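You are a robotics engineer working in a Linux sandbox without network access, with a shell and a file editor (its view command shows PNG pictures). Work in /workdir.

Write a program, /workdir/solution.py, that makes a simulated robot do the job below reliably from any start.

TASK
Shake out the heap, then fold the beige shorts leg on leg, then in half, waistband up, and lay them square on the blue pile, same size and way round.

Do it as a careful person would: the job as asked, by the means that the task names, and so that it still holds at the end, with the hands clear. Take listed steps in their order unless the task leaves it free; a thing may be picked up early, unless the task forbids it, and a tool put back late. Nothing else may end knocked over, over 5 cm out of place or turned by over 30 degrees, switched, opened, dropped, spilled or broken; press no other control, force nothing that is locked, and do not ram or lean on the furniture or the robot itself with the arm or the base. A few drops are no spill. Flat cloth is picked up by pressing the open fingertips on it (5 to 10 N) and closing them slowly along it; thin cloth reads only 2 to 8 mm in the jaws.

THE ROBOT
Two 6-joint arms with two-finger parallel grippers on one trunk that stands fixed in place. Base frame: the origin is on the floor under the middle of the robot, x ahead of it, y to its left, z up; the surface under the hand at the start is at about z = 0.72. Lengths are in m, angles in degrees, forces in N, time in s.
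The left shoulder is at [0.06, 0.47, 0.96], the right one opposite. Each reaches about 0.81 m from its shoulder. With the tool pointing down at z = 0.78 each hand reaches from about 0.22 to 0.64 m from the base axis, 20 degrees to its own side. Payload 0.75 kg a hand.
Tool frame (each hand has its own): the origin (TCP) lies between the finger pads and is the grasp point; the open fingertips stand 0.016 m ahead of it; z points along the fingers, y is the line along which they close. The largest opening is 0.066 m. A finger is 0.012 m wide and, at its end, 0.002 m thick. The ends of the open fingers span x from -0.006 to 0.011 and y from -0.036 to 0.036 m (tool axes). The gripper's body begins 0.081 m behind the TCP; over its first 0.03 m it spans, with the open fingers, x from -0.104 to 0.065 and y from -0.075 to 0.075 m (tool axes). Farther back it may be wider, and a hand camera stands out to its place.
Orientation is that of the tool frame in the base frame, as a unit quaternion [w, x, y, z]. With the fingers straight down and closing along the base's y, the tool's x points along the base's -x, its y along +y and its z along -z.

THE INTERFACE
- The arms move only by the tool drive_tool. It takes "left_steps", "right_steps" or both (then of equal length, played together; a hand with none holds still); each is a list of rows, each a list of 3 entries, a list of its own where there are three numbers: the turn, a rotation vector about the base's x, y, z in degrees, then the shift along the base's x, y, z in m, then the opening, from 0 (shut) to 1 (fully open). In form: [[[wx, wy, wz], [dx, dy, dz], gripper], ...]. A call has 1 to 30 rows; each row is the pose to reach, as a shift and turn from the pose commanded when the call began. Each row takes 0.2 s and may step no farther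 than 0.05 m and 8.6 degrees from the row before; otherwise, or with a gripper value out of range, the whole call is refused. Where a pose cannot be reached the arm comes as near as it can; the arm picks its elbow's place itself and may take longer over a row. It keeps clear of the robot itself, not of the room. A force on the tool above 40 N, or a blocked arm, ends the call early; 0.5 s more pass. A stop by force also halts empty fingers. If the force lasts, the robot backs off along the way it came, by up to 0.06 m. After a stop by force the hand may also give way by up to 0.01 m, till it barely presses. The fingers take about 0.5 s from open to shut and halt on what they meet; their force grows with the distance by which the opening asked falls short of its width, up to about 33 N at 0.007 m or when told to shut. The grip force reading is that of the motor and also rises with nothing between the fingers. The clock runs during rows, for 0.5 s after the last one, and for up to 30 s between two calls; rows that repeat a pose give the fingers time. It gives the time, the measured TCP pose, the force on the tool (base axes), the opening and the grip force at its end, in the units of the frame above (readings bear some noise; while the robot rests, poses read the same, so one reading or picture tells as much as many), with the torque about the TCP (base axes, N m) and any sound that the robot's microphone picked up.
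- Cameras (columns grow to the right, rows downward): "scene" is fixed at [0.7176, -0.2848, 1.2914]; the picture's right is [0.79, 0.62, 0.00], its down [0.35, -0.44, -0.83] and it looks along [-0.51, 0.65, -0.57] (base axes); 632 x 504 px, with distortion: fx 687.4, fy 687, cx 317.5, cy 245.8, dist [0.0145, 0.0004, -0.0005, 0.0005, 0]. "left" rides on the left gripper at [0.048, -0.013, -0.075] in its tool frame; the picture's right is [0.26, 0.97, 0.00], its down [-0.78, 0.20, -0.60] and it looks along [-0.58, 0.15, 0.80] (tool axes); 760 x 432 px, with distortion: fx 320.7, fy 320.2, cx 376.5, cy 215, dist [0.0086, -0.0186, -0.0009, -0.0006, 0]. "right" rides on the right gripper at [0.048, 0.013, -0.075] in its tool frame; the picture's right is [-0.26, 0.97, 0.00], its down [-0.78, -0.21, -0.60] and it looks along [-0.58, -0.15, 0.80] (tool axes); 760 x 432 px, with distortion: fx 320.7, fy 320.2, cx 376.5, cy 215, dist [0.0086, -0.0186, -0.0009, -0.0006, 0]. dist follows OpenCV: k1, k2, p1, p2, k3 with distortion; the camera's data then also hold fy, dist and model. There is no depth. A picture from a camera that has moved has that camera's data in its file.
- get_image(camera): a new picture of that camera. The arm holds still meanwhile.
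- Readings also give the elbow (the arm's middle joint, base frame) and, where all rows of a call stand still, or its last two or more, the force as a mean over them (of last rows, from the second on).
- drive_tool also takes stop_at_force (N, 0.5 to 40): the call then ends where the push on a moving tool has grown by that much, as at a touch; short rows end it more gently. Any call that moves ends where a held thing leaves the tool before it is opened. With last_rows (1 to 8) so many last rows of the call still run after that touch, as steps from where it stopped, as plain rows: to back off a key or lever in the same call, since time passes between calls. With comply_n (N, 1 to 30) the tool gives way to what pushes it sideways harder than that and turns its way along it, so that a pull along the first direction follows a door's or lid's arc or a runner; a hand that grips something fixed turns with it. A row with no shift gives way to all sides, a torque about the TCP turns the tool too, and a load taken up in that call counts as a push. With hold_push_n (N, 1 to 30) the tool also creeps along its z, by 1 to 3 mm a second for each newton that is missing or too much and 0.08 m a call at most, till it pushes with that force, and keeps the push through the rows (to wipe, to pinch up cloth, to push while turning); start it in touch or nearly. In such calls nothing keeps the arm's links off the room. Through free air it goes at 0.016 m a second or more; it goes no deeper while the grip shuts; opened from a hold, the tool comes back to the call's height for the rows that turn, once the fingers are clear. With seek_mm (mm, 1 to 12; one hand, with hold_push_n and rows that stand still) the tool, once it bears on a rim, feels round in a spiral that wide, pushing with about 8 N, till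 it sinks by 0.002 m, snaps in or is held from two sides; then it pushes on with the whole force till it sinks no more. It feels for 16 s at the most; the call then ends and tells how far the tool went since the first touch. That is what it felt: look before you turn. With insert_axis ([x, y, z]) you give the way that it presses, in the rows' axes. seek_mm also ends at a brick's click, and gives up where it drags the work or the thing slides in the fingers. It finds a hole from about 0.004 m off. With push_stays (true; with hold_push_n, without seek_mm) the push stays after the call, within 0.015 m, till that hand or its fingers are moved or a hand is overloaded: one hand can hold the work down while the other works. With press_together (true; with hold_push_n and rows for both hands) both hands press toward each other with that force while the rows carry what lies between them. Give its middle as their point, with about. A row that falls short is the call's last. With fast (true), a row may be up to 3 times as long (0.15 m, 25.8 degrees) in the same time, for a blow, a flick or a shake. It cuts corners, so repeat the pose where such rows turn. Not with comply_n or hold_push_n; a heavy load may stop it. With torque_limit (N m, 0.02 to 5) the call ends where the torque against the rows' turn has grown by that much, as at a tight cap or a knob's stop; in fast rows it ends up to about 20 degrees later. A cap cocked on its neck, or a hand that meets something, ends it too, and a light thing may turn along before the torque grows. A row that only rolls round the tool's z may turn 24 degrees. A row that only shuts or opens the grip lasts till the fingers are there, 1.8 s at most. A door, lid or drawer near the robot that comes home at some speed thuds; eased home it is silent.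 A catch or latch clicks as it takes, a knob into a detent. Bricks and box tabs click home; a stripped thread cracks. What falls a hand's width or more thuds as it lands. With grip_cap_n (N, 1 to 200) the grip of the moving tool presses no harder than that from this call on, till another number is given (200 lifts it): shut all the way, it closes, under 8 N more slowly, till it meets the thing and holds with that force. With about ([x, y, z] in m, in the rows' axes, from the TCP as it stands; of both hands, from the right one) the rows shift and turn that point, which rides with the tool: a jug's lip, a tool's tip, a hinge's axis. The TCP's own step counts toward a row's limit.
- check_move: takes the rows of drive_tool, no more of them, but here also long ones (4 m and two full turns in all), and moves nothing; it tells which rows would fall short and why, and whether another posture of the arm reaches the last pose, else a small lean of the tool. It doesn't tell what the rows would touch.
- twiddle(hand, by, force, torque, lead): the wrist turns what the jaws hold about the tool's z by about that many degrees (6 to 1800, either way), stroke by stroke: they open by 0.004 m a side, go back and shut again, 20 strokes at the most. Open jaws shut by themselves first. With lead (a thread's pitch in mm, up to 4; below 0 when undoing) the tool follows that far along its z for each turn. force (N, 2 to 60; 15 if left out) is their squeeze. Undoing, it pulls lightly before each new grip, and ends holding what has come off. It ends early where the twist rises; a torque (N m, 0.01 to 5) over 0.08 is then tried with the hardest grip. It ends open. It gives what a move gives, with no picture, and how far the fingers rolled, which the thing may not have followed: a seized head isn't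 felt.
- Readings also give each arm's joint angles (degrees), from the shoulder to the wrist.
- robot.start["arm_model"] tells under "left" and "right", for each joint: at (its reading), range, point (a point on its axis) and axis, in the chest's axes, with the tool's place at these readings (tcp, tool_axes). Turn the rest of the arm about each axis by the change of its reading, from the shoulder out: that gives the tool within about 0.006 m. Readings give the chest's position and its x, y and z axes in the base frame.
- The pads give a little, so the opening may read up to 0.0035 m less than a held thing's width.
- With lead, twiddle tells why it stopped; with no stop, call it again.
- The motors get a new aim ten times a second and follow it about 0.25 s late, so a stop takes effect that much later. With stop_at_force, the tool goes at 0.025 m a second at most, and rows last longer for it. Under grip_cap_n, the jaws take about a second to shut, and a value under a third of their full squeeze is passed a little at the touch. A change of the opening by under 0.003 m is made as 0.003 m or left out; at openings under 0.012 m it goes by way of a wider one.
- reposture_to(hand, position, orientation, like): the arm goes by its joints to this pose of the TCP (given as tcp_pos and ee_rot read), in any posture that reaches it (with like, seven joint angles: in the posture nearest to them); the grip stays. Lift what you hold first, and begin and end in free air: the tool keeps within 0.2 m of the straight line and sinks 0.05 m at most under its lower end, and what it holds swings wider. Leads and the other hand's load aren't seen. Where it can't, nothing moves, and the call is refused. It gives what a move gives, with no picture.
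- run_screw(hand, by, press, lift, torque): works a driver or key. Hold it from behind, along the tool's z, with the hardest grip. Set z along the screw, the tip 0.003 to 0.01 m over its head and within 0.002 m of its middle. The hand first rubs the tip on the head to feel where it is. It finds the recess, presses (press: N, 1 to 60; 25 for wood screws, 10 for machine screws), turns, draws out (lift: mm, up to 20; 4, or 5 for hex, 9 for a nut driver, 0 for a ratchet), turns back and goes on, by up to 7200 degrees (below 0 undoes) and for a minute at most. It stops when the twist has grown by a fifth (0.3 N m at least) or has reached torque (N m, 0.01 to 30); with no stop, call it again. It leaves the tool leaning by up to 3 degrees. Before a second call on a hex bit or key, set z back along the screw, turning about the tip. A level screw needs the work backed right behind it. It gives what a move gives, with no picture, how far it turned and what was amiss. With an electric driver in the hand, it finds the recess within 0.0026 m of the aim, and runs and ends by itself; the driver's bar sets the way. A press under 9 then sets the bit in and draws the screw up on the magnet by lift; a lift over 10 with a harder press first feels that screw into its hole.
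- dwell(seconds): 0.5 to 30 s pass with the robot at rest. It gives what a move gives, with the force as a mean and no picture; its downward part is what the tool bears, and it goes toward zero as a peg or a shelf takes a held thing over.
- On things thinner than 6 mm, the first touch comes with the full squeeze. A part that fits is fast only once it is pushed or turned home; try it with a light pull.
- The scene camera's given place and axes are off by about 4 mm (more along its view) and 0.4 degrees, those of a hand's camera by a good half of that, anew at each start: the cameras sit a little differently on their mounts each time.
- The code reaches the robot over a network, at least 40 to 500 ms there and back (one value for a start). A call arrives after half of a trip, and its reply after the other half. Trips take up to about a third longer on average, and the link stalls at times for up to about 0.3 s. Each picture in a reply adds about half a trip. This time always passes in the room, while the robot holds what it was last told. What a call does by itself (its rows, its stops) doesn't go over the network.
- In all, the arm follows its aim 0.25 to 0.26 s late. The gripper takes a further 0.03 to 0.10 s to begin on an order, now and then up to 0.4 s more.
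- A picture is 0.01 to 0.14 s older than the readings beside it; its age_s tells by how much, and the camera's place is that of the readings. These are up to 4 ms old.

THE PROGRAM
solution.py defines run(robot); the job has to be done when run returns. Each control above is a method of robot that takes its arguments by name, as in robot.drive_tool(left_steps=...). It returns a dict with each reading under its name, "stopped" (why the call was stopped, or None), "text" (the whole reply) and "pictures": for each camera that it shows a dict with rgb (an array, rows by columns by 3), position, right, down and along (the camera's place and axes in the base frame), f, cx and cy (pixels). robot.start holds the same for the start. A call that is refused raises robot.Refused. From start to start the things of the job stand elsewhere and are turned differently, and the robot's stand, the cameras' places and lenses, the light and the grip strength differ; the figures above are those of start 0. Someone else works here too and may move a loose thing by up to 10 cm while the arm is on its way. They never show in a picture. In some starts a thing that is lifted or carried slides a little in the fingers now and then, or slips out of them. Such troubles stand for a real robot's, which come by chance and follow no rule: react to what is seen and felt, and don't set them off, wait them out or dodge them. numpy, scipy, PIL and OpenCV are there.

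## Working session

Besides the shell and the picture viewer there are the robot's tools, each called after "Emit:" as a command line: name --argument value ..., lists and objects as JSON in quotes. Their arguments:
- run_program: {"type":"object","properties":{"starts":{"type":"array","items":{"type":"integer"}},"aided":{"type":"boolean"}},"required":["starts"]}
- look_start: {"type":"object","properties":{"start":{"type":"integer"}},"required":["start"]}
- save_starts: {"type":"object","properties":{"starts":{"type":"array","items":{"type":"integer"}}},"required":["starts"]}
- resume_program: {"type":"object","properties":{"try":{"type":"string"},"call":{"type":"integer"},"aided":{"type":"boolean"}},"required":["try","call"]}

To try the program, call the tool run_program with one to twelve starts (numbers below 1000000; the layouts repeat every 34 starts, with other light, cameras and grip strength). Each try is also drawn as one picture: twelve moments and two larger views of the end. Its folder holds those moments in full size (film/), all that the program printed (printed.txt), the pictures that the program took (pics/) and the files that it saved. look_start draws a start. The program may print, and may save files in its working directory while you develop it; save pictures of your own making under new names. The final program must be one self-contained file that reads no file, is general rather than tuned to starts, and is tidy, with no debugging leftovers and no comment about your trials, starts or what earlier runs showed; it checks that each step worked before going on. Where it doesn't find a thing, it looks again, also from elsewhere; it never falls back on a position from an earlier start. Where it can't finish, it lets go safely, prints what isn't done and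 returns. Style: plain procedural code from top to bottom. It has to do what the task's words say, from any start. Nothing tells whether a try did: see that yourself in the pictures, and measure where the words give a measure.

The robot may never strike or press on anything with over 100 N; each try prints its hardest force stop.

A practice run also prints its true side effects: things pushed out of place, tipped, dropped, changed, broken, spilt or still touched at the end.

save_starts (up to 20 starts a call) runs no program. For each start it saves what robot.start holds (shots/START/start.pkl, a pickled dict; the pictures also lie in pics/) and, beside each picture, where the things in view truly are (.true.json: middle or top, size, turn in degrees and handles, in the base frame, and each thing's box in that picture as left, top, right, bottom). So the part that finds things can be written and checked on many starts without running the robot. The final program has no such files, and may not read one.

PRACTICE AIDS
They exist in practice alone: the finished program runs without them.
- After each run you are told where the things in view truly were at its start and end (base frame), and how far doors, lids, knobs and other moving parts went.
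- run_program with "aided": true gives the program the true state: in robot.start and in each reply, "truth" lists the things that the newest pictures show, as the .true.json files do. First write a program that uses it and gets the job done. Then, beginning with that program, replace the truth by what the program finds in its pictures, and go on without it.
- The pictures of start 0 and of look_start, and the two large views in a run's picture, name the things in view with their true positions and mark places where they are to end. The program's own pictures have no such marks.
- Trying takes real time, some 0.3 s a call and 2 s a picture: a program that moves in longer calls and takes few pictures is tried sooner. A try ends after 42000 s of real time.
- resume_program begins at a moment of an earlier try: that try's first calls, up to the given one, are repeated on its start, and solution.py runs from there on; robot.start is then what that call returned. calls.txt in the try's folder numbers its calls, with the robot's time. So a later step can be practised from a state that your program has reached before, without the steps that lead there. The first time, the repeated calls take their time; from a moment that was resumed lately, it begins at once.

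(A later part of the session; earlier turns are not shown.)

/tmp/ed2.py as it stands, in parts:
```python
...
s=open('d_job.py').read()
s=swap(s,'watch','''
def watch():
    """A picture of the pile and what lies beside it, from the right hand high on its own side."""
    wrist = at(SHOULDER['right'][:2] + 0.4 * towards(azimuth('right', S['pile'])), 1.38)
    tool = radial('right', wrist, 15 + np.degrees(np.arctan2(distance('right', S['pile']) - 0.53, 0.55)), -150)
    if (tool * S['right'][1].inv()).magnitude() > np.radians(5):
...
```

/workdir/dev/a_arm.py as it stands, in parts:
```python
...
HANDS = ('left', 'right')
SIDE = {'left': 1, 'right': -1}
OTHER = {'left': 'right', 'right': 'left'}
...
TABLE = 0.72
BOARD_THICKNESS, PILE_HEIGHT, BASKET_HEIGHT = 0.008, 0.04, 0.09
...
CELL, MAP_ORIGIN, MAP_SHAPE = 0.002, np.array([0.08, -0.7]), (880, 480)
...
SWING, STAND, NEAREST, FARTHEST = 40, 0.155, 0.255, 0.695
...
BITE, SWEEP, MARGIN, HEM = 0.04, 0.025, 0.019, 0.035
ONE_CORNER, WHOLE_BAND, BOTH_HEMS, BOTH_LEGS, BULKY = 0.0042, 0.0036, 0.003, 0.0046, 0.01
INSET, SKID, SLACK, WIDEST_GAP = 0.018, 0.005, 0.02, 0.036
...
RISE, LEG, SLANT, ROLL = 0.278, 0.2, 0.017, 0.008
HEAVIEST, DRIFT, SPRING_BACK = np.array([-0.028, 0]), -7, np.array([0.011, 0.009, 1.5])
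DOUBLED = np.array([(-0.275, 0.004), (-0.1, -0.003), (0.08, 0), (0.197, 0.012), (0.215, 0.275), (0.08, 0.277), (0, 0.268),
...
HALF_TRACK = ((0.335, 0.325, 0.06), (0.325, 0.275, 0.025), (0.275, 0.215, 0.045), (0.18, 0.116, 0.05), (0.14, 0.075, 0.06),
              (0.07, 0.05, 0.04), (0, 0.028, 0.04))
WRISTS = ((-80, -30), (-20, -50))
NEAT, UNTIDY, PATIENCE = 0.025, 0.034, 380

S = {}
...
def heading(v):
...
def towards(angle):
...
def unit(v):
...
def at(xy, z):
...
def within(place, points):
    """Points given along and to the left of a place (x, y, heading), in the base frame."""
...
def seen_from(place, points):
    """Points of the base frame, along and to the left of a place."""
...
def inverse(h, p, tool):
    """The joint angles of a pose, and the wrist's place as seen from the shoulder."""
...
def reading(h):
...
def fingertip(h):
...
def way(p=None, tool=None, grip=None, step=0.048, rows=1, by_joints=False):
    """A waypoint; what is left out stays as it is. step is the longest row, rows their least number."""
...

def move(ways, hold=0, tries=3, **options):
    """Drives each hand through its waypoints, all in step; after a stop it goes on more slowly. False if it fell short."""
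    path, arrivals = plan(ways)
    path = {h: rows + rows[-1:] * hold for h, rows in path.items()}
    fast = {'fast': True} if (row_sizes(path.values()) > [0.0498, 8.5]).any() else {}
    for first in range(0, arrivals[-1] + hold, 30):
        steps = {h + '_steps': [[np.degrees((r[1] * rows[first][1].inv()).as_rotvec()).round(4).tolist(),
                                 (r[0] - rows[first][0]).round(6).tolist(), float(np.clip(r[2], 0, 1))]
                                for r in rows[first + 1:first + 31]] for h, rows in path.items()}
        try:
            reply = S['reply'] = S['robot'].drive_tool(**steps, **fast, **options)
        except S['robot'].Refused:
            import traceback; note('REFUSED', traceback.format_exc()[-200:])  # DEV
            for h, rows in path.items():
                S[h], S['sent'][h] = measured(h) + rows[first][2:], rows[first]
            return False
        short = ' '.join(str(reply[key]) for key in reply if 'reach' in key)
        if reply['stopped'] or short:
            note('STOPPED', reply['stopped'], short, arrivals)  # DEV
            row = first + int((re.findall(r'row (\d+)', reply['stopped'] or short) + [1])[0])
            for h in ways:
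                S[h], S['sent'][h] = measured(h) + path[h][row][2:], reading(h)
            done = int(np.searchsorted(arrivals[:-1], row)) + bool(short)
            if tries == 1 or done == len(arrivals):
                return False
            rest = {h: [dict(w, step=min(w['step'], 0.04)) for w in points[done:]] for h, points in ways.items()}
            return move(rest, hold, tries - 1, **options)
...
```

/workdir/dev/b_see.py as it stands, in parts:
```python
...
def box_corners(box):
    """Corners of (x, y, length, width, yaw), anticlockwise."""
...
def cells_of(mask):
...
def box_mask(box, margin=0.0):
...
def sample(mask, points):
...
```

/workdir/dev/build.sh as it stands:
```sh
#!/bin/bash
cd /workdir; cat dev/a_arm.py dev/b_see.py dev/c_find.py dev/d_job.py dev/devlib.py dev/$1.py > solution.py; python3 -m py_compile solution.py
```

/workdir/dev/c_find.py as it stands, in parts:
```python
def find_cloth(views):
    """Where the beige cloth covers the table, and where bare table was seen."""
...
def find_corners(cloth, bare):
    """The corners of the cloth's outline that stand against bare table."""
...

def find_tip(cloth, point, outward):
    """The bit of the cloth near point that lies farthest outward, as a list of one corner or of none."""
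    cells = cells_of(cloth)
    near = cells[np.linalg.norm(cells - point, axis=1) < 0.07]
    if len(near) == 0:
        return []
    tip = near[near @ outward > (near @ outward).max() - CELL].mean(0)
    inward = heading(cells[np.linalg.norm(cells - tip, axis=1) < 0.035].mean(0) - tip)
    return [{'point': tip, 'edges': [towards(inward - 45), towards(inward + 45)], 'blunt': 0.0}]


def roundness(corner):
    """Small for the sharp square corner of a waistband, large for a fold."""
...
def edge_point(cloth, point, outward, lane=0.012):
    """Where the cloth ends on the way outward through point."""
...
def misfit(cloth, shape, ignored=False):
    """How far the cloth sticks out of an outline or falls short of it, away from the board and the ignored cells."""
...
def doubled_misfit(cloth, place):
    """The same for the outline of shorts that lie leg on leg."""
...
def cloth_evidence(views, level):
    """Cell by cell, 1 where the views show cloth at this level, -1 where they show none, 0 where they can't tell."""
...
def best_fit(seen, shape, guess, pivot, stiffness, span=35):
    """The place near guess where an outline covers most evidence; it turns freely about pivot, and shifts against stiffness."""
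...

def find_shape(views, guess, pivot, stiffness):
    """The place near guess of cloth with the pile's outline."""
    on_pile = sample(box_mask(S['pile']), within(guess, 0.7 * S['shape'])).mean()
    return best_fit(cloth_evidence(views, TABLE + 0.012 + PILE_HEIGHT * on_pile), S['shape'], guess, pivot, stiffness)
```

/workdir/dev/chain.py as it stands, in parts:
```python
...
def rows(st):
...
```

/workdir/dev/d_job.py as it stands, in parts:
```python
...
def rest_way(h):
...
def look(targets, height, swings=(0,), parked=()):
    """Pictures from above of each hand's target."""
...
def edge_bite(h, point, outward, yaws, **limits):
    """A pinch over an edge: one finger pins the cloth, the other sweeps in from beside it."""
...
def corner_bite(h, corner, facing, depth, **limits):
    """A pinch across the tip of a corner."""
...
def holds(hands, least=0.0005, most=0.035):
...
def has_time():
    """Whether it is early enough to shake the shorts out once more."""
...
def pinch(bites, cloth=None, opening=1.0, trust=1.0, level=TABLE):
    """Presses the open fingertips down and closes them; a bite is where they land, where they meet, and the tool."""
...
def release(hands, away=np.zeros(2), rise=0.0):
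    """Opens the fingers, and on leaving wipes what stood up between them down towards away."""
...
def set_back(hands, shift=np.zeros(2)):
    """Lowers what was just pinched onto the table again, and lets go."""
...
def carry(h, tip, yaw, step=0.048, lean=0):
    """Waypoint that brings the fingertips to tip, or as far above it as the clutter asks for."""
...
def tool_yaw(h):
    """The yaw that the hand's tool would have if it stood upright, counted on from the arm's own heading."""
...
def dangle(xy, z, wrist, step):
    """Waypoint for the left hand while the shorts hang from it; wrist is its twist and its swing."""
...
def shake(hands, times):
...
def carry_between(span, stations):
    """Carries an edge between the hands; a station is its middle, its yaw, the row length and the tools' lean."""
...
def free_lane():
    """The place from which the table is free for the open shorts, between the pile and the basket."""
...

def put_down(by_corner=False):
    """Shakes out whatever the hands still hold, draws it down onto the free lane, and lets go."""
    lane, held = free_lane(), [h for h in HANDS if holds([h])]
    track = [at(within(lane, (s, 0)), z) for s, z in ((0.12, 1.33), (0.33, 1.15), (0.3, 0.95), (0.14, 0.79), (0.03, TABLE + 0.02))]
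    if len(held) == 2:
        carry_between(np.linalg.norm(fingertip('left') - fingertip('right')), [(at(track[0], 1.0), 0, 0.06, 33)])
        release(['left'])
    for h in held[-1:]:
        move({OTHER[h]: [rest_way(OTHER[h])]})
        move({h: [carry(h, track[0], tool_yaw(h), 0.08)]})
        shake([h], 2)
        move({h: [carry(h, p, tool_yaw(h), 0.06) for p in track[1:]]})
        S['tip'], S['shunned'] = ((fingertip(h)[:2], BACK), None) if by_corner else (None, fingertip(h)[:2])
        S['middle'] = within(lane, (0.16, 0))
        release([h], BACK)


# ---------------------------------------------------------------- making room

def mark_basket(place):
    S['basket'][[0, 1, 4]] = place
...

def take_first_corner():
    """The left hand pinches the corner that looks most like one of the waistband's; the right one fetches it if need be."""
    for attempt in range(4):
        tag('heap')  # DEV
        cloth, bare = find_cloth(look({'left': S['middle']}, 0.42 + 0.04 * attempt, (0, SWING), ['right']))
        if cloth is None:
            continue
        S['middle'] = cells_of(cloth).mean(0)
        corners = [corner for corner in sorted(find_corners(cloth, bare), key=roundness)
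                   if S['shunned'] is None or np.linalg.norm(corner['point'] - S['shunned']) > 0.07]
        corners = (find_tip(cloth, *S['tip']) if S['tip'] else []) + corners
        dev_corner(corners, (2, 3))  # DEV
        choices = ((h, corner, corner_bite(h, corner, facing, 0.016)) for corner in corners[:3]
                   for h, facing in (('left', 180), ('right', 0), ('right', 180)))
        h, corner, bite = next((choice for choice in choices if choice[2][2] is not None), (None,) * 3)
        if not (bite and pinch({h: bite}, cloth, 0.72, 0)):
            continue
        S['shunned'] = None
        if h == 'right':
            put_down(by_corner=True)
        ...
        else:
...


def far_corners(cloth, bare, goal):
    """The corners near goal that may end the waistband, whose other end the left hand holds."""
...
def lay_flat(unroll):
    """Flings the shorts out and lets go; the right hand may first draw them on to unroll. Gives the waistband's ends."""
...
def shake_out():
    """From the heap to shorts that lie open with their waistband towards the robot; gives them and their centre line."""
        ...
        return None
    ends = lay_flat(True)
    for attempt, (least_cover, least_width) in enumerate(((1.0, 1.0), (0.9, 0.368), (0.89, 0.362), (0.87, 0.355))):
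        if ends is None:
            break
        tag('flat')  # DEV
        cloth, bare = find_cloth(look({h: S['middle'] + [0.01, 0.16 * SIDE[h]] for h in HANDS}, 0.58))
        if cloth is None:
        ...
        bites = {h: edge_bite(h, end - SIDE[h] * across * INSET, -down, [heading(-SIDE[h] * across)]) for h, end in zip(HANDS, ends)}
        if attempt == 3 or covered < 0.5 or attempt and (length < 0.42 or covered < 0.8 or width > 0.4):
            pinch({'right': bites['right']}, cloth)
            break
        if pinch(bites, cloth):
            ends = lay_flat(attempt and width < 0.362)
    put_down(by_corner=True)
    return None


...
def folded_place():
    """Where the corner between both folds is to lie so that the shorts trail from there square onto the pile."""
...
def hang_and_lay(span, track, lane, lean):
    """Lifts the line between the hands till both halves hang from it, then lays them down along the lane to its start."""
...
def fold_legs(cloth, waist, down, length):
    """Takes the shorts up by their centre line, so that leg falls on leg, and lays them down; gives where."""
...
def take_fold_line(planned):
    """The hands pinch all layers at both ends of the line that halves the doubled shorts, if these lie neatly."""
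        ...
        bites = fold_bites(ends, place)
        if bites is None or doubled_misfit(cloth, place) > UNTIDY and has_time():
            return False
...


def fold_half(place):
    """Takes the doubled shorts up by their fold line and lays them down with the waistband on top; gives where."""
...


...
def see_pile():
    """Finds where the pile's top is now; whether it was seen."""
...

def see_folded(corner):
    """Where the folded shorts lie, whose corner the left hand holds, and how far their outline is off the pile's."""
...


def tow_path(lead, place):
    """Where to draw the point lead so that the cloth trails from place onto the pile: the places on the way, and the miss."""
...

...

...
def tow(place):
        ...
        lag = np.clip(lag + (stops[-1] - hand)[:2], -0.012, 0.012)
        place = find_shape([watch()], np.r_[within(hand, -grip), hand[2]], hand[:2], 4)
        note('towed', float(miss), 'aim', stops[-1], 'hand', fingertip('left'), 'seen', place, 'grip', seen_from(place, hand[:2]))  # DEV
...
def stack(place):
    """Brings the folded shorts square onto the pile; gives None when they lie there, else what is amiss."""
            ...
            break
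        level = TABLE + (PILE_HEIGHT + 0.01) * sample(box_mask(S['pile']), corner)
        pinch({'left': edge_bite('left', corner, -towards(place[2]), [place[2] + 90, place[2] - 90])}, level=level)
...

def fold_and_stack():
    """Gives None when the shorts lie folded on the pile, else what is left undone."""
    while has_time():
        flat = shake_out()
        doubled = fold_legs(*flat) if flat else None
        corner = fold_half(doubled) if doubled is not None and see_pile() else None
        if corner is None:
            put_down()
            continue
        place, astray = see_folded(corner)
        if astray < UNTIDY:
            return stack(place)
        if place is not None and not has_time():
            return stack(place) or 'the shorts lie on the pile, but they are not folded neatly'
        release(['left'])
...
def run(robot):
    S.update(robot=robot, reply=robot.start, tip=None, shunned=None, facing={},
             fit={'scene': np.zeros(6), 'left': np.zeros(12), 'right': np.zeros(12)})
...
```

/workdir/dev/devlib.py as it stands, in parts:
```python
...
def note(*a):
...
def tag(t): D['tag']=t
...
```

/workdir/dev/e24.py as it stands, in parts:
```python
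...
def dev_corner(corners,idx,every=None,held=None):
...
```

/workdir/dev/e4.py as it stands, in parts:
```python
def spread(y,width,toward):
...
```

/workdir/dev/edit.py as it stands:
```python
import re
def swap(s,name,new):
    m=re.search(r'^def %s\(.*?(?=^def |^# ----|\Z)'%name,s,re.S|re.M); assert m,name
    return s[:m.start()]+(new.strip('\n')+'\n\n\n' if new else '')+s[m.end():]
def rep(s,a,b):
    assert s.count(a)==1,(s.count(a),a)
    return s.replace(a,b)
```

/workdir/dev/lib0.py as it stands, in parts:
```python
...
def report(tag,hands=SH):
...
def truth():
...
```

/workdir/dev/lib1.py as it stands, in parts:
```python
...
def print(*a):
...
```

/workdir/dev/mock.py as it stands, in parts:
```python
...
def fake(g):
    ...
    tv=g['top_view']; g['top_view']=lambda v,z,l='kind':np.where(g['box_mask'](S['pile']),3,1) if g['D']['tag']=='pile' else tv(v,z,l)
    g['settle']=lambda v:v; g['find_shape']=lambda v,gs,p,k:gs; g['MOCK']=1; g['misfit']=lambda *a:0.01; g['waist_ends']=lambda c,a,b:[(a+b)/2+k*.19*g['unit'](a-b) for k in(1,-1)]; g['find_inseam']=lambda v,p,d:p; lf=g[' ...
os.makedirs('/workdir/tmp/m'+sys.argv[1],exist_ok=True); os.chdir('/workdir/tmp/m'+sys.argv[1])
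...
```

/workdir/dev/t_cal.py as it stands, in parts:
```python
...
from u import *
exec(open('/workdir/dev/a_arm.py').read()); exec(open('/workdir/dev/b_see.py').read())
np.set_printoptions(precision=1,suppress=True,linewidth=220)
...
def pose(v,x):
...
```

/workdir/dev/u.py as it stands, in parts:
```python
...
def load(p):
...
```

```bash
cd /workdir/dev; cat t_fp.py | head -30; timeout 300 python3 t_fp.py 2>&1 | tail -40 | cut -c1-200; cat t_heap.py; timeout 400 python3 t_heap.py 028 | tail -30 | cut -c1-200
```

```text
from t_base import *
import re
def held(t,p):
    C=np.array(t['own_corners']+[t['neck']]); d=np.linalg.norm(C-p,axis=1)
    return ''.join(n for n,x in zip('OOWWM',d) if x<.06) or '-'
rows=[]
for d in sorted(glob.glob('/workdir/runs/%s_start*'%sys.argv[1])):
    L=pickle.load(open(d+'/log.pkl','rb')); txt=open(d+'/log.txt').read(); fan=None
    FL=[(float(a),float(b),float(c),float(e)) for a,b,c,e in re.findall(r'\|([\d.]+)\] flat \[.*?\] \[.*?\] (\S+) (\S+)\n(?:.*TRUTH.*\n)?.*centre \[.*\] (\S+)',txt)]
    for e in L:
        if e['tag'][:3]=='fan': fan=e
        if e['tag']=='spread' and fan:
            t=e['truth']['beige shorts']; r=e['reply']; hs=held(t,np.array(r['left_tcp_pos']))+'/'+held(t,np.array(r['right_tcp_pos']))
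            cs=[(float(x[3]),int(x[2]),float(x[4]),eval(x[1])) for x in re.findall(r'\|([\d.]+)\]    corner . (\[.*?\]) (\d+) round (\S+) (?:runs \[.*?\] )?span (\S+)',txt) if abs(float(x[0])-fan['t'])<.06]
            cs=sorted(c for c in cs if .26<c[2]<.38 and c[3][1]<.2)[:1]
            rows.append((hs!='W/W',hs,d[-3:],fan['tag'],cs,round(r['left_width']*1e4),round(r['right_width']*1e4),[f[1:] for f in FL if f[0]>e['t']][:2])); fan=None
for r in sorted(rows,key=lambda r:(r[0],r[4])): print(*r[1:])
Traceback (most recent call last):
  File "/workdir/dev/t_fp.py", line 7, in <module>
    for d in sorted(glob.glob('/workdir/runs/%s_start*'%sys.argv[1])):
                                                        ~~~~~~~~^^^
IndexError: list index out of range
from t_base import *
ims=[]
for d in sorted(glob.glob('/workdir/runs/%s_start*'%sys.argv[1])):
    s=int(d.split('start')[1]); L=runlog(int(d.split('/')[-1][:3]),s); st=pickle.load(open(d+'/state.pkl','rb')); S.update(st); last=-99; prev='';n=0
    for j,e in enumerate(L):
        if e['tag']=='heap' and 'corners' in e:
            fresh=prev not in('heap','hover','probe') ; n+=1
            if n>1 and e['t']-last>45:
                W=[settle(V(x)) for x in L[j-1:j+1]]; im=rgbmap(W,.728); t=e['truth']['beige shorts']
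                for p,col in zip(t['own_corners']+[t['neck']],[(0,0,255),(0,0,255),(255,0,0),(255,0,0),(255,0,255)]): cv2.circle(im,cp(p),7,col,2)
                for i,c in enumerate(e['corners'][:4]): cv2.drawMarker(im,cp(c['point']),(0,0,0),0,[26,16,10,6][i],2)
                ims.append(lab(pic(im,.18,.9,-.25,.33),'%d %.0f'%(s,e['t'])))
            last=e['t']
        prev=e['tag']
print(len(ims)); mont(ims,'/workdir/tmp/a.png',8,245)
12
```

```bash
cd /workdir/dev; timeout 300 python3 t_fp.py 028 2>&1 | tail -40 | cut -c1-200
```

```text
W/W 209 fan3 [(2.1, 86, 0.274, [0.384, -0.065])] 34 20 [(0.367, 0.968, 0.482), (0.38, 0.971, 0.468)]
W/W 204 fan3 [(2.5, 95, 0.31, [0.332, 0.059])] 31 17 [(0.369, 0.924, 0.466), (0.375, 0.959, 0.462)]
W/W 205 fan3 [(2.7, 97, 0.321, [0.324, 0.025])] 25 25 [(0.37, 0.958, 0.466), (0.377, 0.919, 0.478)]
W/W 217 fan3 [(2.7, 98, 0.297, [0.393, 0.022])] 20 19 [(0.372, 0.961, 0.466), (0.376, 0.966, 0.478)]
W/W 224 fan3 [(2.8, 96, 0.27, [0.386, 0.032])] 36 30 [(0.349, 0.901, 0.444), (0.375, 0.942, 0.47)]
W/W 211 fan3 [(2.9, 96, 0.308, [0.338, 0.032])] 33 33 [(0.359, 0.887, 0.464), (0.377, 0.893, 0.472)]
W/W 226 fan3 [(3.5, 97, 0.319, [0.325, -0.028])] 30 30 [(0.364, 0.956, 0.47), (0.377, 0.965, 0.472)]
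W/W 209 fan3 [(3.8, 101, 0.296, [0.363, -0.076])] 31 23 [(0.375, 0.965, 0.452), (0.372, 0.959, 0.46)]
W/W 206 fan3 [(3.9, 114, 0.299, [0.351, -0.053])] 31 36 [(0.377, 0.906, 0.468), (0.383, 0.974, 0.466)]
W/W 233 fan16 [(4.0, 101, 0.279, [0.403, 0.044])] 36 36 [(0.35, 0.847, 0.452), (0.369, 0.894, 0.46)]
W/W 221 fan3 [(4.7, 115, 0.272, [0.389, -0.051])] 30 48 [(0.356, 0.961, 0.468), (0.382, 0.961, 0.472)]
W/W 221 fan16 [(4.8, 95, 0.293, [0.387, -0.024])] 28 25 [(0.363, 0.951, 0.466), (0.381, 0.966, 0.47)]
W/W 206 fan3 [(5.7, 114, 0.294, [0.362, -0.063])] 29 23 [(0.369, 0.952, 0.46), (0.378, 0.964, 0.464)]
W/W 207 fan16 [(7.3, 127, 0.293, [0.378, 0.007])] 31 25 [(0.379, 0.968, 0.464), (0.383, 0.97, 0.47)]
-/W 207 fan3 [(2.1, 98, 0.353, [0.287, 0.067])] 22 37 [(0.437, 0.799, 0.456), (0.44, 0.791, 0.458)]
-/W 204 fan3 [(2.5, 95, 0.329, [0.313, 0.121])] 25 42 []
W/- 226 fan16 [(3.1, 113, 0.302, [0.425, -0.057])] 48 24 [(0.367, 0.53, 0.478), (0.359, 0.52, 0.478)]
-/O 233 fan16 [(3.2, 95, 0.304, [0.309, 0.172])] 40 32 []
-/W 226 fan3 [(3.3, 106, 0.284, [0.359, 0.006])] 36 24 []
-/- 224 fan26 [(3.6, 99, 0.297, [0.404, 0.061])] 20 33 [(0.381, 0.755, 0.546), (0.408, 0.792, 0.546)]
M/- 210 fan3 [(4.7, 75, 0.313, [0.327, 0.051])] 31 30 []
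W/- 209 fan3 [(5.0, 116, 0.288, [0.353, -0.019])] 40 25 [(0.394, 0.611, 0.478), (0.417, 0.637, 0.478)]
-/- 233 fan26 [(5.8, 112, 0.269, [0.444, 0.087])] 25 36 [(0.343, 0.645, 0.478), (0.357, 0.672, 0.478)]
-/- 205 fan16 [(5.9, 104, 0.265, [0.398, 0.064])] 40 19 []
-/- 205 fan3 [(6.2, 131, 0.357, [0.281, 0.128])] 28 19 [(0.472, 0.819, 0.44), (0.467, 0.809, 0.442)]
M/- 211 fan26 [(7.1, 131, 0.287, [0.425, 0.066])] 21 48 [(0.41, 0.729, 0.524), (0.419, 0.7, 0.524)]
```

View /workdir/tmp/a.png

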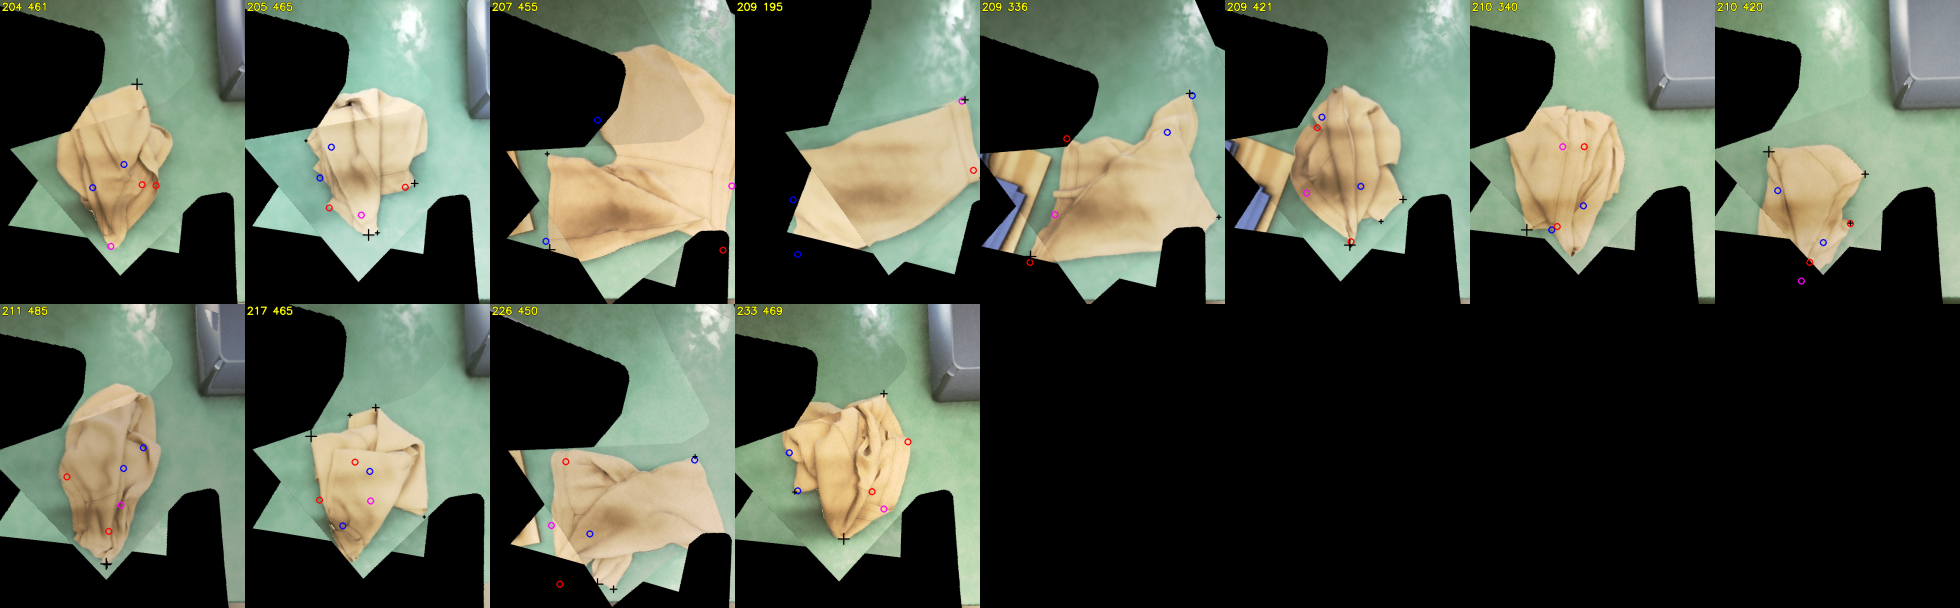

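```bash
cd /workdir/runs; for d in 02[6-8]_start*; do echo -n "${d/_start/:} "; grep -E "\] (misfit|folded|stacked) " $d/log.txt | awk '{ if ($2=="misfit") printf "d%s ",$3; else if ($2=="folded") printf "f%s ",$NF; else printf "s%s ",$6}'; echo; done | paste - - - | column -t -s$'\t' | cut -c1-220
```

```text
bash: column: command not found
```

```bash
cd /workdir/runs; for d in 02[5-8]_start*; do echo -n "${d/_start/:} "; grep -E "\] (misfit|folded|stacked) " $d/log.txt | awk '{ if ($2=="misfit") printf "d%s ",$3; else if ($2=="folded") printf "f%s ",$NF; else printf "s%s ",$6}'; echo; done | paste - - - - | sed 's/0\.0/./g' | cut -c1-220
```

```text
025:104 	025:107 	025:108 	025:115 f0.315] s.34 s.23 
025:119 f0.3] s.1 	025:123 f0.391] 	025:131 f0.402] 	025:34 f0.304] s.14 s.15 
025:35 f0.296] s.14 	025:37 	025:38 f0.342] s.12 	025:50 f0.292] s.19 s.13 
026:109 	026:138 d.54 	026:141 d.66 	026:142 d.54 
026:153 d.2 f.21 s.13 s.15 s.15 	026:165 d.14 f.74 	026:46 d.13 f.63 	026:55 d.12 f.28 
026:71 d.54 	026:72 d.17 f.43 	026:88 d.11 f.18 s.14 s.16 s.14 	026:90 d.14 f.27 s.08 s.03 
027:179 	027:181 d.14 f.24 s.11 	027:185 d0.105 	027:188 d.17 f.17 s.32 
027:189 d.19 f.28 s.21 	027:193 d.14 f.21 s.07 	027:194 d.12 	027:195 d.11 f.2 s.04 
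027:198 d.15 f.2 s.09 	027:200 d.11 f.14 s.31 	027:202 d.11 f.38 	027:203 
028:204 d.14 f.18 s.09 	028:205 d.1 f.28 s.03 	028:206 d.16 f.2 s.08 d.15 f.24 s.07 	028:207 d.14 f.17 s.14 
028:209 d.34 	028:210 	028:211 d.11 f.23 s.09 	028:217 d.1 f.16 s.03 
028:221 d.12 f.13 s.28 d.19 f.16 s.07 	028:224 d.18 f.23 s.09 	028:226 d.16 f.18 s.11 	028:233 d.22 f.21 s.23 
```

```bash
cd /workdir/dev; cat > ed29.py <<'EOF'
from edit import *
a=open('a_arm_028.py').read(); c=open('c_find_028.py').read(); d=open('d_job_028.py').read()
a=rep(a,"np.array([0.011, 0.009, 1.5])","np.array([0.007, 0.012, 1])")
a=rep(a,"WRISTS = ((-80, -30), (-20, -50))\nNEAT, UNTIDY, PATIENCE = 0.025, 0.034, 380","WRISTS = ((-80, -30), (100, -30))\nNEAT, UNTIDY, CRUMPLED, PATIENCE = 0.025, 0.034, 0.06, 900")
a=rep(a,'''def move(ways, hold=0''','''def has_arrived(h, pose):
    p, tool = reading(h)
    return np.linalg.norm(p - pose[0]) < 0.022 and (tool * pose[1].inv()).magnitude() < np.radians(8)


def move(ways, hold=0''')
a=rep(a,"        if reply['stopped'] or short:\n","        if reply['stopped'] or short and not all(has_arrived(h, rows[:first + 31][-1]) for h, rows in path.items()):\n")
c=swap(c,'find_tip','''
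def find_tip(cloth, point, outward, radius=0.07):
    """The bit of the cloth near point that lies farthest outward, as a list of one corner or of none."""
    cells = cells_of(cloth)
    near = cells[np.linalg.norm(cells - point, axis=1) < radius]
    if len(near) == 0:
        return []
    tip = near[near @ outward > (near @ outward).max() - CELL].mean(0)
    inward = heading(cells[np.linalg.norm(cells - tip, axis=1) < 0.035].mean(0) - tip)
    return [{'point': tip, 'edges': [towards(inward - 45), towards(inward + 45)], 'blunt': 0.0}]
''')
c=swap(c,'find_shape','''
def find_shape(views, guess, pivot, stiffness, lifted=False):
    """The place near guess of cloth with the pile's outline; its near edge is left out if that is lifted."""
    on_pile = sample(box_mask(S['pile']), within(guess, 0.7 * S['shape'])).mean()
    seen = cloth_evidence(views, TABLE + 0.012 + PILE_HEIGHT * on_pile)
    if lifted:
        seen[box_mask(np.r_[within(guess, (-0.17, 0)), 0.2, 0.5, guess[2]])] = 0
    return best_fit(seen, S['shape'], guess, pivot, stiffness)
''').rstrip('\n')+'\n'
d=rep(d,"hand[:2], 4)","hand[:2], 4, lifted=True)")
d=rep(d,"sample(box_mask(S['pile']), corner)","sample(box_mask(S['pile'], 0.015), corner + BITE * towards(place[2]))")
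d=rep(d,"doubled_misfit(cloth, place) > UNTIDY and","doubled_misfit(cloth, place) > CRUMPLED and")
d=swap(d,'put_down','''
def put_down(by_corner=False):
    """Shakes out what the hands still hold and draws it down onto the table; marks the held or the lowest corner as next."""
    lane, held = free_lane(), [h for h in HANDS if holds([h])]
    if len(held) == 2:
        span = np.linalg.norm(fingertip('left') - fingertip('right'))
        carry_between(span, [(at(within(lane, (0.12, 0)), 1.0), 0, 0.06, 33)])
        release(['right'])
    for h in held[:1]:
        track = HELD_CORNER_TRACK if by_corner else LOWEST_CORNER_TRACK
        points = [at(within(lane, (s, side * SIDE[h] - 0.04)), TABLE + z) for s, side, z in track]
        move({OTHER[h]: [rest_way(OTHER[h])]})
        move({h: [carry(h, at(fingertip(h), max(fingertip(h)[2], 1.05)), tool_yaw(h)), carry(h, points[0], tool_yaw(h), 0.08)]})
        shake([h], 2)
        move({h: [carry(h, p, tool_yaw(h), 0.06) for p in points[1:]]})
        onward = unit(points[-1][:2] - points[1][:2])
        S['tip'] = (fingertip(h)[:2], onward) if by_corner else (points[1][:2], -onward, 0.25)
        S['middle'] = within(lane, (0.16, 0))
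        release([h], onward * by_corner)
''')
a=rep(a,"WRISTS =","""HELD_CORNER_TRACK = ((0.12, 0, 0.61), (0.33, 0, 0.43), (0.3, 0, 0.23), (0.14, 0, 0.07), (0.03, 0, 0.02))
LOWEST_CORNER_TRACK = ((0.26, 0.15, 0.66), (0.19, 0.07, 0.57), (0, -0.13, 0.21), (-0.02, -0.15, 0.08))
WRISTS =""")
d=swap(d,'take_first_corner','''
def see_heap(attempt):
    """Where the cloth lies and where the table is bare: seen from close by at first, and by both hands once it is spread."""
    if S['tip'] is None and attempt % 2 == 0:
        return find_cloth(look({'left': S['middle']}, 0.42 + 0.04 * attempt, (0, SWING), ['right']))
    views = look({h: S['middle'] + [0.01, 0.16 * SIDE[h]] for h in HANDS}, 0.52 + 0.02 * attempt)
    move({h: [rest_way(h)] for h in HANDS})
    return find_cloth(views)


def take_first_corner():
    """The left hand pinches the marked corner, else the one most like the waistband's; the right one fetches it if need be."""
    for attempt in range(5):
        tag('heap')  # DEV
        cloth, bare = see_heap(attempt)
        if cloth is None:
            continue
        S['middle'] = cells_of(cloth).mean(0)
        corners = (find_tip(cloth, *S['tip']) if S['tip'] else []) + sorted(find_corners(cloth, bare), key=roundness)
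        dev_corner(corners, (2, 3))  # DEV
        choices = ((h, corner, corner_bite(h, corner, facing, 0.016)) for corner in corners[:4]
                   for h, facing in (('left', 180), ('right', 0), ('right', 180)))
        h, corner, bite = next((choice for choice in choices if choice[2][2] is not None), (None,) * 3)
        if not (bite and pinch({h: bite}, cloth, 0.72, 0)):
            S['tip'] = S['tip'] if attempt < 2 else None
        elif h == 'right':
            put_down(by_corner=True)
        elif attempt >= 2 or holds([h], most=ONE_CORNER):
            return True
        else:
            outward = -unit(sum(corner['edges']))
            S['tip'] = corner['point'] + 0.03 * outward, outward
            set_back([h], 0.03 * outward)
    return False
''')
d=rep(d,"tip=None, shunned=None, ","tip=None, ")
d=rep(d,'''        if attempt == 3 or covered < 0.5 or attempt and (length < 0.42 or covered < 0.8 or width > 0.4):
            pinch({'right': bites['right']}, cloth)
            break
        if pinch(bites, cloth):
            ends = lay_flat(attempt and width < 0.362)
    put_down(by_corner=True)
    return None
''','''        if attempt == 3:
            break
        if covered < 0.8 or width > 0.4 or attempt and length < 0.42:
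            pinch({'left': bites['left']}, cloth)
            break
        if pinch(bites, cloth):
            ends = lay_flat(attempt and width < 0.362)
    return None
''')
d=rep(d,'''    ends = lay_flat(True)
''','''    ends = lay_flat(True)
''')
d=swap(d,'fold_half','''
def lay_in_half():
    """Lets the shorts fall in half from the fold line between the hands, and lays them down, waistband on top; gives where."""
    span, place = np.linalg.norm(fingertip('left') - fingertip('right')), folded_place()
    if not hang_and_lay(span + SLACK / 2, HALF_TRACK, np.r_[within(place, (0, -0.135)), place[2]], 33):
        return None
    report('over'); note('place', place)  # DEV
    S['tip'], S['middle'] = (within(place, (RISE, -0.18)), towards(place[2] - 20)), within(place, (0.13, -0.14))
    release(['right'], towards(place[2] - 135), 0.004)
    return place


def see_folded(corner):
    """Where the folded shorts lie, whose corner the left hand holds, how far their outline is off the pile's, and their map."""
    tag('folded')  # DEV
    hand = np.r_[fingertip('left')[:2], corner[2]]
    guess = np.r_[within(hand, S['pile'][2:4] * [0.5, -0.5] - [0.03, -0.04]), corner[2]]
    behind_hand = box_mask(np.r_[within(hand, (0, 0.1)), 0.28, 0.4, corner[2]])
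    for height in (0.56, 0.62):
        views = look({'right': S['middle'] + [0.02, 0.03]}, height)
        cloth, place = find_cloth(views)[0], find_shape(views, guess, hand[:2], 1)
        if cloth is not None:
            note('folded', place, 'grip', seen_from(place, hand[:2]), float(misfit(cloth, within(place, S['shape']), behind_hand))); truth('folded')  # DEV
            return place, misfit(cloth, within(place, S['shape']), behind_hand), cloth
    return guess, np.inf, None


def fold_half(doubled):
    """Folds the doubled shorts in half, once more if they land untidily; gives where they lie and whether they are neat."""
    if not take_fold_line(doubled):
        return None, False
    for attempt in range(2):
        corner = lay_in_half()
        if corner is None:
            return None, False
        place, astray, cloth = see_folded(corner)
        astray = dev_astray(astray, attempt)  # DEV
        if astray < UNTIDY or attempt or cloth is None:
            break
        edge = edge_point(cloth, within(place, (-S['pile'][2] / 2, -0.07)), -towards(place[2]))
        if not pinch({'right': edge_bite('right', edge, -towards(place[2]), [place[2] + 90])}):
            break
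    return place, astray < UNTIDY
''')
import re
i=d.rindex('def see_folded'); j=d.index('def tow_path'); d=d[:i]+d[j:]
d=swap(d,'fold_and_stack','''
def fold_and_stack():
    """Gives None when the shorts lie folded on the pile, else what is left undone."""
    while has_time():
        flat = shake_out()
        doubled = fold_legs(*flat) if flat else None
        place, neat = fold_half(doubled) if doubled is not None and see_pile() else (None, False)
        if neat:
            return stack(place)
        if place is not None and not has_time():
            return stack(place) or 'the shorts lie on the pile, but they are not folded neatly'
        put_down()
    return 'the shorts could not be folded neatly, and they are not on the pile'
''')
open('a_arm.py','w').write(a); open('c_find.py','w').write(c); open('d_job.py','w').write(d)
EOF
python3 ed29.py && grep -n "shunned" *.py | grep -v "_0\|ed2" | head; grep -c "def see_folded" d_job.py
```

```text
1
```

```bash
cd /workdir/dev; cat >> ed29.py <<'EOF'
d=swap(d,'see_heap','''
def see_heap(spread, attempt):
    """Where the cloth lies and where the table is bare; a heap is seen from close by, spread shorts by both hands."""
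    if not spread:
        return find_cloth(look({'left': S['middle']}, 0.42 + 0.04 * attempt, (0, SWING), ['right']))
    views = look({h: S['middle'] + [0.01, 0.16 * SIDE[h]] for h in HANDS}, 0.52 + 0.02 * attempt)
    move({h: [rest_way(h)] for h in HANDS})
    return find_cloth(views)
''')
d=rep(d,'''    for attempt in range(5):
        tag('heap')  # DEV
        cloth, bare = see_heap(attempt)
''','''    spread = S['tip'] is not None
    for attempt in range(5):
        tag('heap')  # DEV
        cloth, bare = see_heap(spread or attempt > 2, attempt)
''')
d=rep(d,'''        if ends is None:
            break
''','''        if ends is None:
            put_down(by_corner=attempt > 0)
            break
''')
open('d_job.py','w').write(d)
EOF
python3 ed29.py
cat >> devlib.py <<'EOF'
def dev_astray(a,attempt): return a
EOF
cat > e25.py <<'EOF'
DEV_END=560
def variant(v):
    return {'PATIENCE':700,'EXP':v%2==0}
class DevStop(Exception): pass
_record=record
def record(*a):
    _record(*a)
    if S['reply']['time_s']>DEV_END+40*(D['tag'] in('basket','carry','end','final')) and not globals().get('MOCK'): raise DevStop
_dc=dev_corner
def dev_corner(corners,idx,every=None,held=None):
    r=_dc(corners,idx,every,held)
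    if every is None: LOG[-1]['corners']=corners
    D['good']=r
    return r
_so=shake_out
def shake_out():
    D['restarts']=D.get('restarts',-1)+1; note('PASS',D['restarts'])
    return _so()
def dev_astray(a,attempt):
    if attempt==0 and D['v']%4==1 and not D.get('soft'): D['soft']=1; note('SOFT',float(a)); return 0.05
    return a
def fans(side):
    goal = np.array([max(0.33, S['near'] + 0.14), min(0.05, box_corners(S['fit']['board'])[:, 1].min() - 0.24)])
    shear = np.array([[1, max(0.05 - goal[1], 0) / 0.55], [0, 1]])
    over_pile = PILE_HEIGHT * (goal[1] < 0.05)
    curve = (((-0.033, 0.295), 1.37 + 1.5 * over_pile, 0.1), ((-0.043, 0.32), 1.26 + over_pile, 0.08), ((0.06, 0.04), 1.09, 0.07),
             ((0.1, -0.072), 1.02, 0.06), ((0.2, -0.077), 0.95, 0.05), ((0.275, -0.07), 0.875, 0.04))
    peeling = (((0.285, 0.03), (-0.01, -0.075), 0.4), ((0.25, 0.16), (0.02, -0.11), 0.43))
    tw=[-80,-125,-35,10,55,100,145]; hit=None
    for wrist in [(t,-30) for t in tw]+[None]:
        last=wrist is None
        if last:
            if hit is None: return False
            wrist=hit
        here, twist = S['left'][0], -inverse('left', *S['left'][:2])[0][5]
        move({'left': [dangle(here[:2], here[2] + 0.1, (twist, 0), 0.05), dangle(goal + [0.055, 0.05], 1.41 + over_pile, wrist, 0.08)], 'right': [way(), rest_way('right')]})
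        if not shake(['left'], 2): return False
        move({'left': [dangle(goal + offset @ shear, z, wrist, step) for offset, z, step in curve]})
        for offset, aim, height in peeling:
            move({'left': [dangle(goal + offset @ shear, 0.875, wrist, 0.04)]})
            S['tip'], S['middle'] = None, goal + [0.1, 0.08]
            if not holds(['left']): return False
            tag('fan%d' % (100 * offset[1]))
            cloth, bare = find_cloth(look({'right': goal + aim}, height))
            cs=far_corners(cloth, bare, goal) if cloth is not None else []
            good=bool(cs) and bool(D['good']) and D['good'][0] is cs[0]
            LOG[-1]['exp']=(side,wrist)
            note('EXP',side,wrist[0],D['tag'],'good' if good else 'false' if cs else 'none',round(roundness(cs[0]),1) if cs else '')
            if good:
                if last and pinch({'right': corner_bite('right', cs[0], 0, 0.018, best_lean=28)}, cloth, 0.72):
                    S['facing'] = {'left': 90, 'right': 90}; return holds(HANDS)
                hit=wrist; break
        tag('x'); move({'right': [rest_way('right')]})
    return False
_ts=take_second_corner
def take_second_corner():
    return fans(D.pop('side')) if 'side' in D else _ts()
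_fs=fold_and_stack
def fold_and_stack():
    if EXP:
        n=D['v']//2
        for _ in range(3 if globals().get('MOCK') else 99):
            flat=shake_out()
            if not flat: put_down(); continue
            cloth,waist,down,_=flat; n+=1; k=1 if n%2 else -1; across=towards(heading(down)+90)
            S['tip']=waist+k*0.19*across,unit(k*across-down); D['side']='L' if k>0 else 'R'; note('FORCED',D['side'])
        return None
    r=_fs(); note('RESULT',r)
    if S['reply']['time_s']<DEV_END-130 and 'place' in D:
        place=D['place']; corner=within(place,S['pile'][2:4]*[-0.5,0.5]-[0,0.04])
        tag('forced')
        ok=pinch({'left':edge_bite('left',corner,-towards(place[2]),[place[2]+90,place[2]-90])},level=TABLE+(PILE_HEIGHT+0.01)*sample(box_mask(S['pile'],0.015),corner+BITE*towards(place[2])))
        note('FORCED',ok)
        if ok:
            put_down(); r=_fs(); note('RESULT',r)
    return r
_run=run
def run(robot):
    try: _run(robot)
    except DevStop: print('dev stop')
EOF
cd /workdir; dev/build.sh e25; (timeout 500 python3 dev/mock.py 179 181 185 > tmp/m1.txt 2>&1 &  timeout 500 python3 dev/mock.py 188 189 193 > tmp/m2.txt 2>&1 & FAULT=0.1 timeout 500 python3 dev/mock.py 194 195 198 > tmp/m3.txt 2>&1; wait); cut -c1-190 tmp/m1.txt tmp/m2.txt tmp/m3.txt | head -90
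```

```text
[1|102.9] FORCED L
[3|328.2] FORCED R
[5|553.5] FORCED L
179 time 574 basket
Traceback (most recent call last):
  File "/workdir/dev/mock.py", line 64, in <module>
    np.random.seed(n); g={};exec(compile(open('/workdir/solution.py').read(),'/workdir/solution.py','exec'),g); r=R(n); fake(g); g['run'](r); print(n,'time',round(r.r['time_s']),g['D']['tag'
                                                                                                                                 ~~~~~~~~^^^
  File "/workdir/solution.py", line 1657, in run
    try: _run(robot)
         ~~~~^^^^^^^
  File "/workdir/solution.py", line 1535, in run
    undone = do_job()
  File "/workdir/solution.py", line 1521, in do_job
    undone = [fold_and_stack()]
              ~~~~~~~~~~~~~~^^
  File "/workdir/solution.py", line 1646, in fold_and_stack
    r=_fs(); note('RESULT',r)
  File "/workdir/solution.py", line 1506, in fold_and_stack
    return stack(place)
  File "/workdir/solution.py", line 1479, in stack
    place = tow(place)
  File "/workdir/solution.py", line 1468, in tow
    place = find_shape([watch()], np.r_[within(hand, -grip), hand[2]], hand[:2], 4, lifted=True)
TypeError: fake.<locals>.<lambda>() got an unexpected keyword argument 'lifted'
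[1|100.9] FORCED R
[4|323.2] FORCED L
[7|545.5] FORCED R
188 time 566 basket
Traceback (most recent call last):
  File "/workdir/dev/mock.py", line 64, in <module>
    np.random.seed(n); g={};exec(compile(open('/workdir/solution.py').read(),'/workdir/solution.py','exec'),g); r=R(n); fake(g); g['run'](r); print(n,'time',round(r.r['time_s']),g['D']['tag'
                                                                                                                                 ~~~~~~~~^^^
  File "/workdir/solution.py", line 1657, in run
    try: _run(robot)
         ~~~~^^^^^^^
  File "/workdir/solution.py", line 1535, in run
    undone = do_job()
  File "/workdir/solution.py", line 1521, in do_job
    undone = [fold_and_stack()]
              ~~~~~~~~~~~~~~^^
  File "/workdir/solution.py", line 1646, in fold_and_stack
    r=_fs(); note('RESULT',r)
  File "/workdir/solution.py", line 1506, in fold_and_stack
    return stack(place)
  File "/workdir/solution.py", line 1479, in stack
    place = tow(place)
  File "/workdir/solution.py", line 1468, in tow
    place = find_shape([watch()], np.r_[within(hand, -grip), hand[2]], hand[:2], 4, lifted=True)
TypeError: fake.<locals>.<lambda>() got an unexpected keyword argument 'lifted'
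[3|161.8] FORCED R
194 time 210 basket
Traceback (most recent call last):
  File "/workdir/dev/mock.py", line 64, in <module>
    np.random.seed(n); g={};exec(compile(open('/workdir/solution.py').read(),'/workdir/solution.py','exec'),g); r=R(n); fake(g); g['run'](r); print(n,'time',round(r.r['time_s']),g['D']['tag'
                                                                                                                                 ~~~~~~~~^^^
  File "/workdir/solution.py", line 1657, in run
    try: _run(robot)
         ~~~~^^^^^^^
  File "/workdir/solution.py", line 1535, in run
    undone = do_job()
  File "/workdir/solution.py", line 1521, in do_job
    undone = [fold_and_stack()]
              ~~~~~~~~~~~~~~^^
  File "/workdir/solution.py", line 1646, in fold_and_stack
    r=_fs(); note('RESULT',r)
  File "/workdir/solution.py", line 1506, in fold_and_stack
    return stack(place)
  File "/workdir/solution.py", line 1479, in stack
    place = tow(place)
  File "/workdir/solution.py", line 1468, in tow
    place = find_shape([watch()], np.r_[within(hand, -grip), hand[2]], hand[:2], 4, lifted=True)
TypeError: fake.<locals>.<lambda>() got an unexpected keyword argument 'lifted'
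```

```bash
cd /workdir; sed -i "s/g\['find_shape'\]=lambda v,gs,p,k:gs/g['find_shape']=lambda v,gs,p,k,lifted=0:gs/" dev/mock.py; (timeout 550 python3 dev/mock.py 181 185 200 > tmp/m1.txt 2>&1 &  timeout 550 python3 dev/mock.py 189 193 202 > tmp/m2.txt 2>&1 & FAULT=0.1 timeout 550 python3 dev/mock.py 195 198 203 > tmp/m3.txt 2>&1; wait); cut -c1-190 tmp/m1.txt tmp/m2.txt tmp/m3.txt | head -90; python3 - <<'EOF'
import pickle,glob
for n in range(34):
    try: s=pickle.load(open(f'/workdir/shots/{n}/start.pkl','rb')); v=int(abs(s['left_tcp_pos'][0])*1e4); print(n,v%4,end=' | ')
    except Exception as e: print(n,'?',end=' | ')
EOF
```

```text
[1|136.9] place [0.57, 0.1, 103.0]
[3|169.4] place [0.43, 0.31, -25.0]
[4|198.3] RESULT the blue pile has shifted
[5|209.8] FORCED True
[6|348.4] place [0.57, 0.1, 103.0]
[8|380.9] place [0.43, 0.31, -25.0]
[9|409.8] RESULT the blue pile has shifted
[1|101.3] FORCED R
[4|323.6] FORCED L
[6|545.9] FORCED R
[2|137.5] place [0.58, 0.09, 103.0]
[3|170.0] place [0.4, 0.25, -15.0]
[4|198.7] RESULT None
[4|210.2] FORCED True
[6|349.0] place [0.58, 0.09, 103.0]
[8|381.5] place [0.4, 0.25, -15.0]
[9|410.2] RESULT None
Not done: the blue pile has shifted.
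181 time 430 basket
185 time 567 basket
200 time 431 basket
[2|136.9] place [0.57, 0.11, 103.0]
[4|169.4] place [0.46, 0.37, -35.0]
[6|198.3] RESULT None
[6|209.6] FORCED True
[8|348.2] place [0.57, 0.11, 103.0]
[9|380.7] place [0.46, 0.37, -35.0]
[11|409.6] RESULT None
[1|100.5] FORCED R
[3|322.8] FORCED L
[6|545.1] FORCED R
[1|100.7] FORCED L
[4|323.0] FORCED R
[7|545.3] FORCED L
189 time 430 basket
193 time 565 basket
202 time 566 basket
[7|577.2] place [0.57, 0.12, 103.0]
[10|609.7] place [0.46, 0.355, -30.0]
[11|638.6] RESULT None
[3|164.3] place [0.57, 0.1, 103.0]
[9|453.5] place [0.505, 0.385, -45.0]
[9|459.1] no tool {'right': array([0.35, 0.23])}
[11|783.1] RESULT the shorts could not be folded neatly, and they are not on the pile
195 time 659 basket
198 time 212 basket
Not done: the shorts could not be folded neatly, and they are not on the pile.
203 time 812 basket
0 2 | 1 3 | 2 3 | 3 0 | 4 3 | 5 1 | 6 3 | 7 0 | 8 1 | 9 0 | 10 3 | 11 3 | 12 1 | 13 2 | 14 3 | 15 2 | 16 2 | 17 3 | 18 2 | 19 3 | 20 0 | 21 1 | 22 1 | 23 2 | 24 2 | 25 3 | 26 1 | 27 2 | 28 0 | 29 3 | 30 3 | 31 1 | 32 0 | 33 1 | 
```

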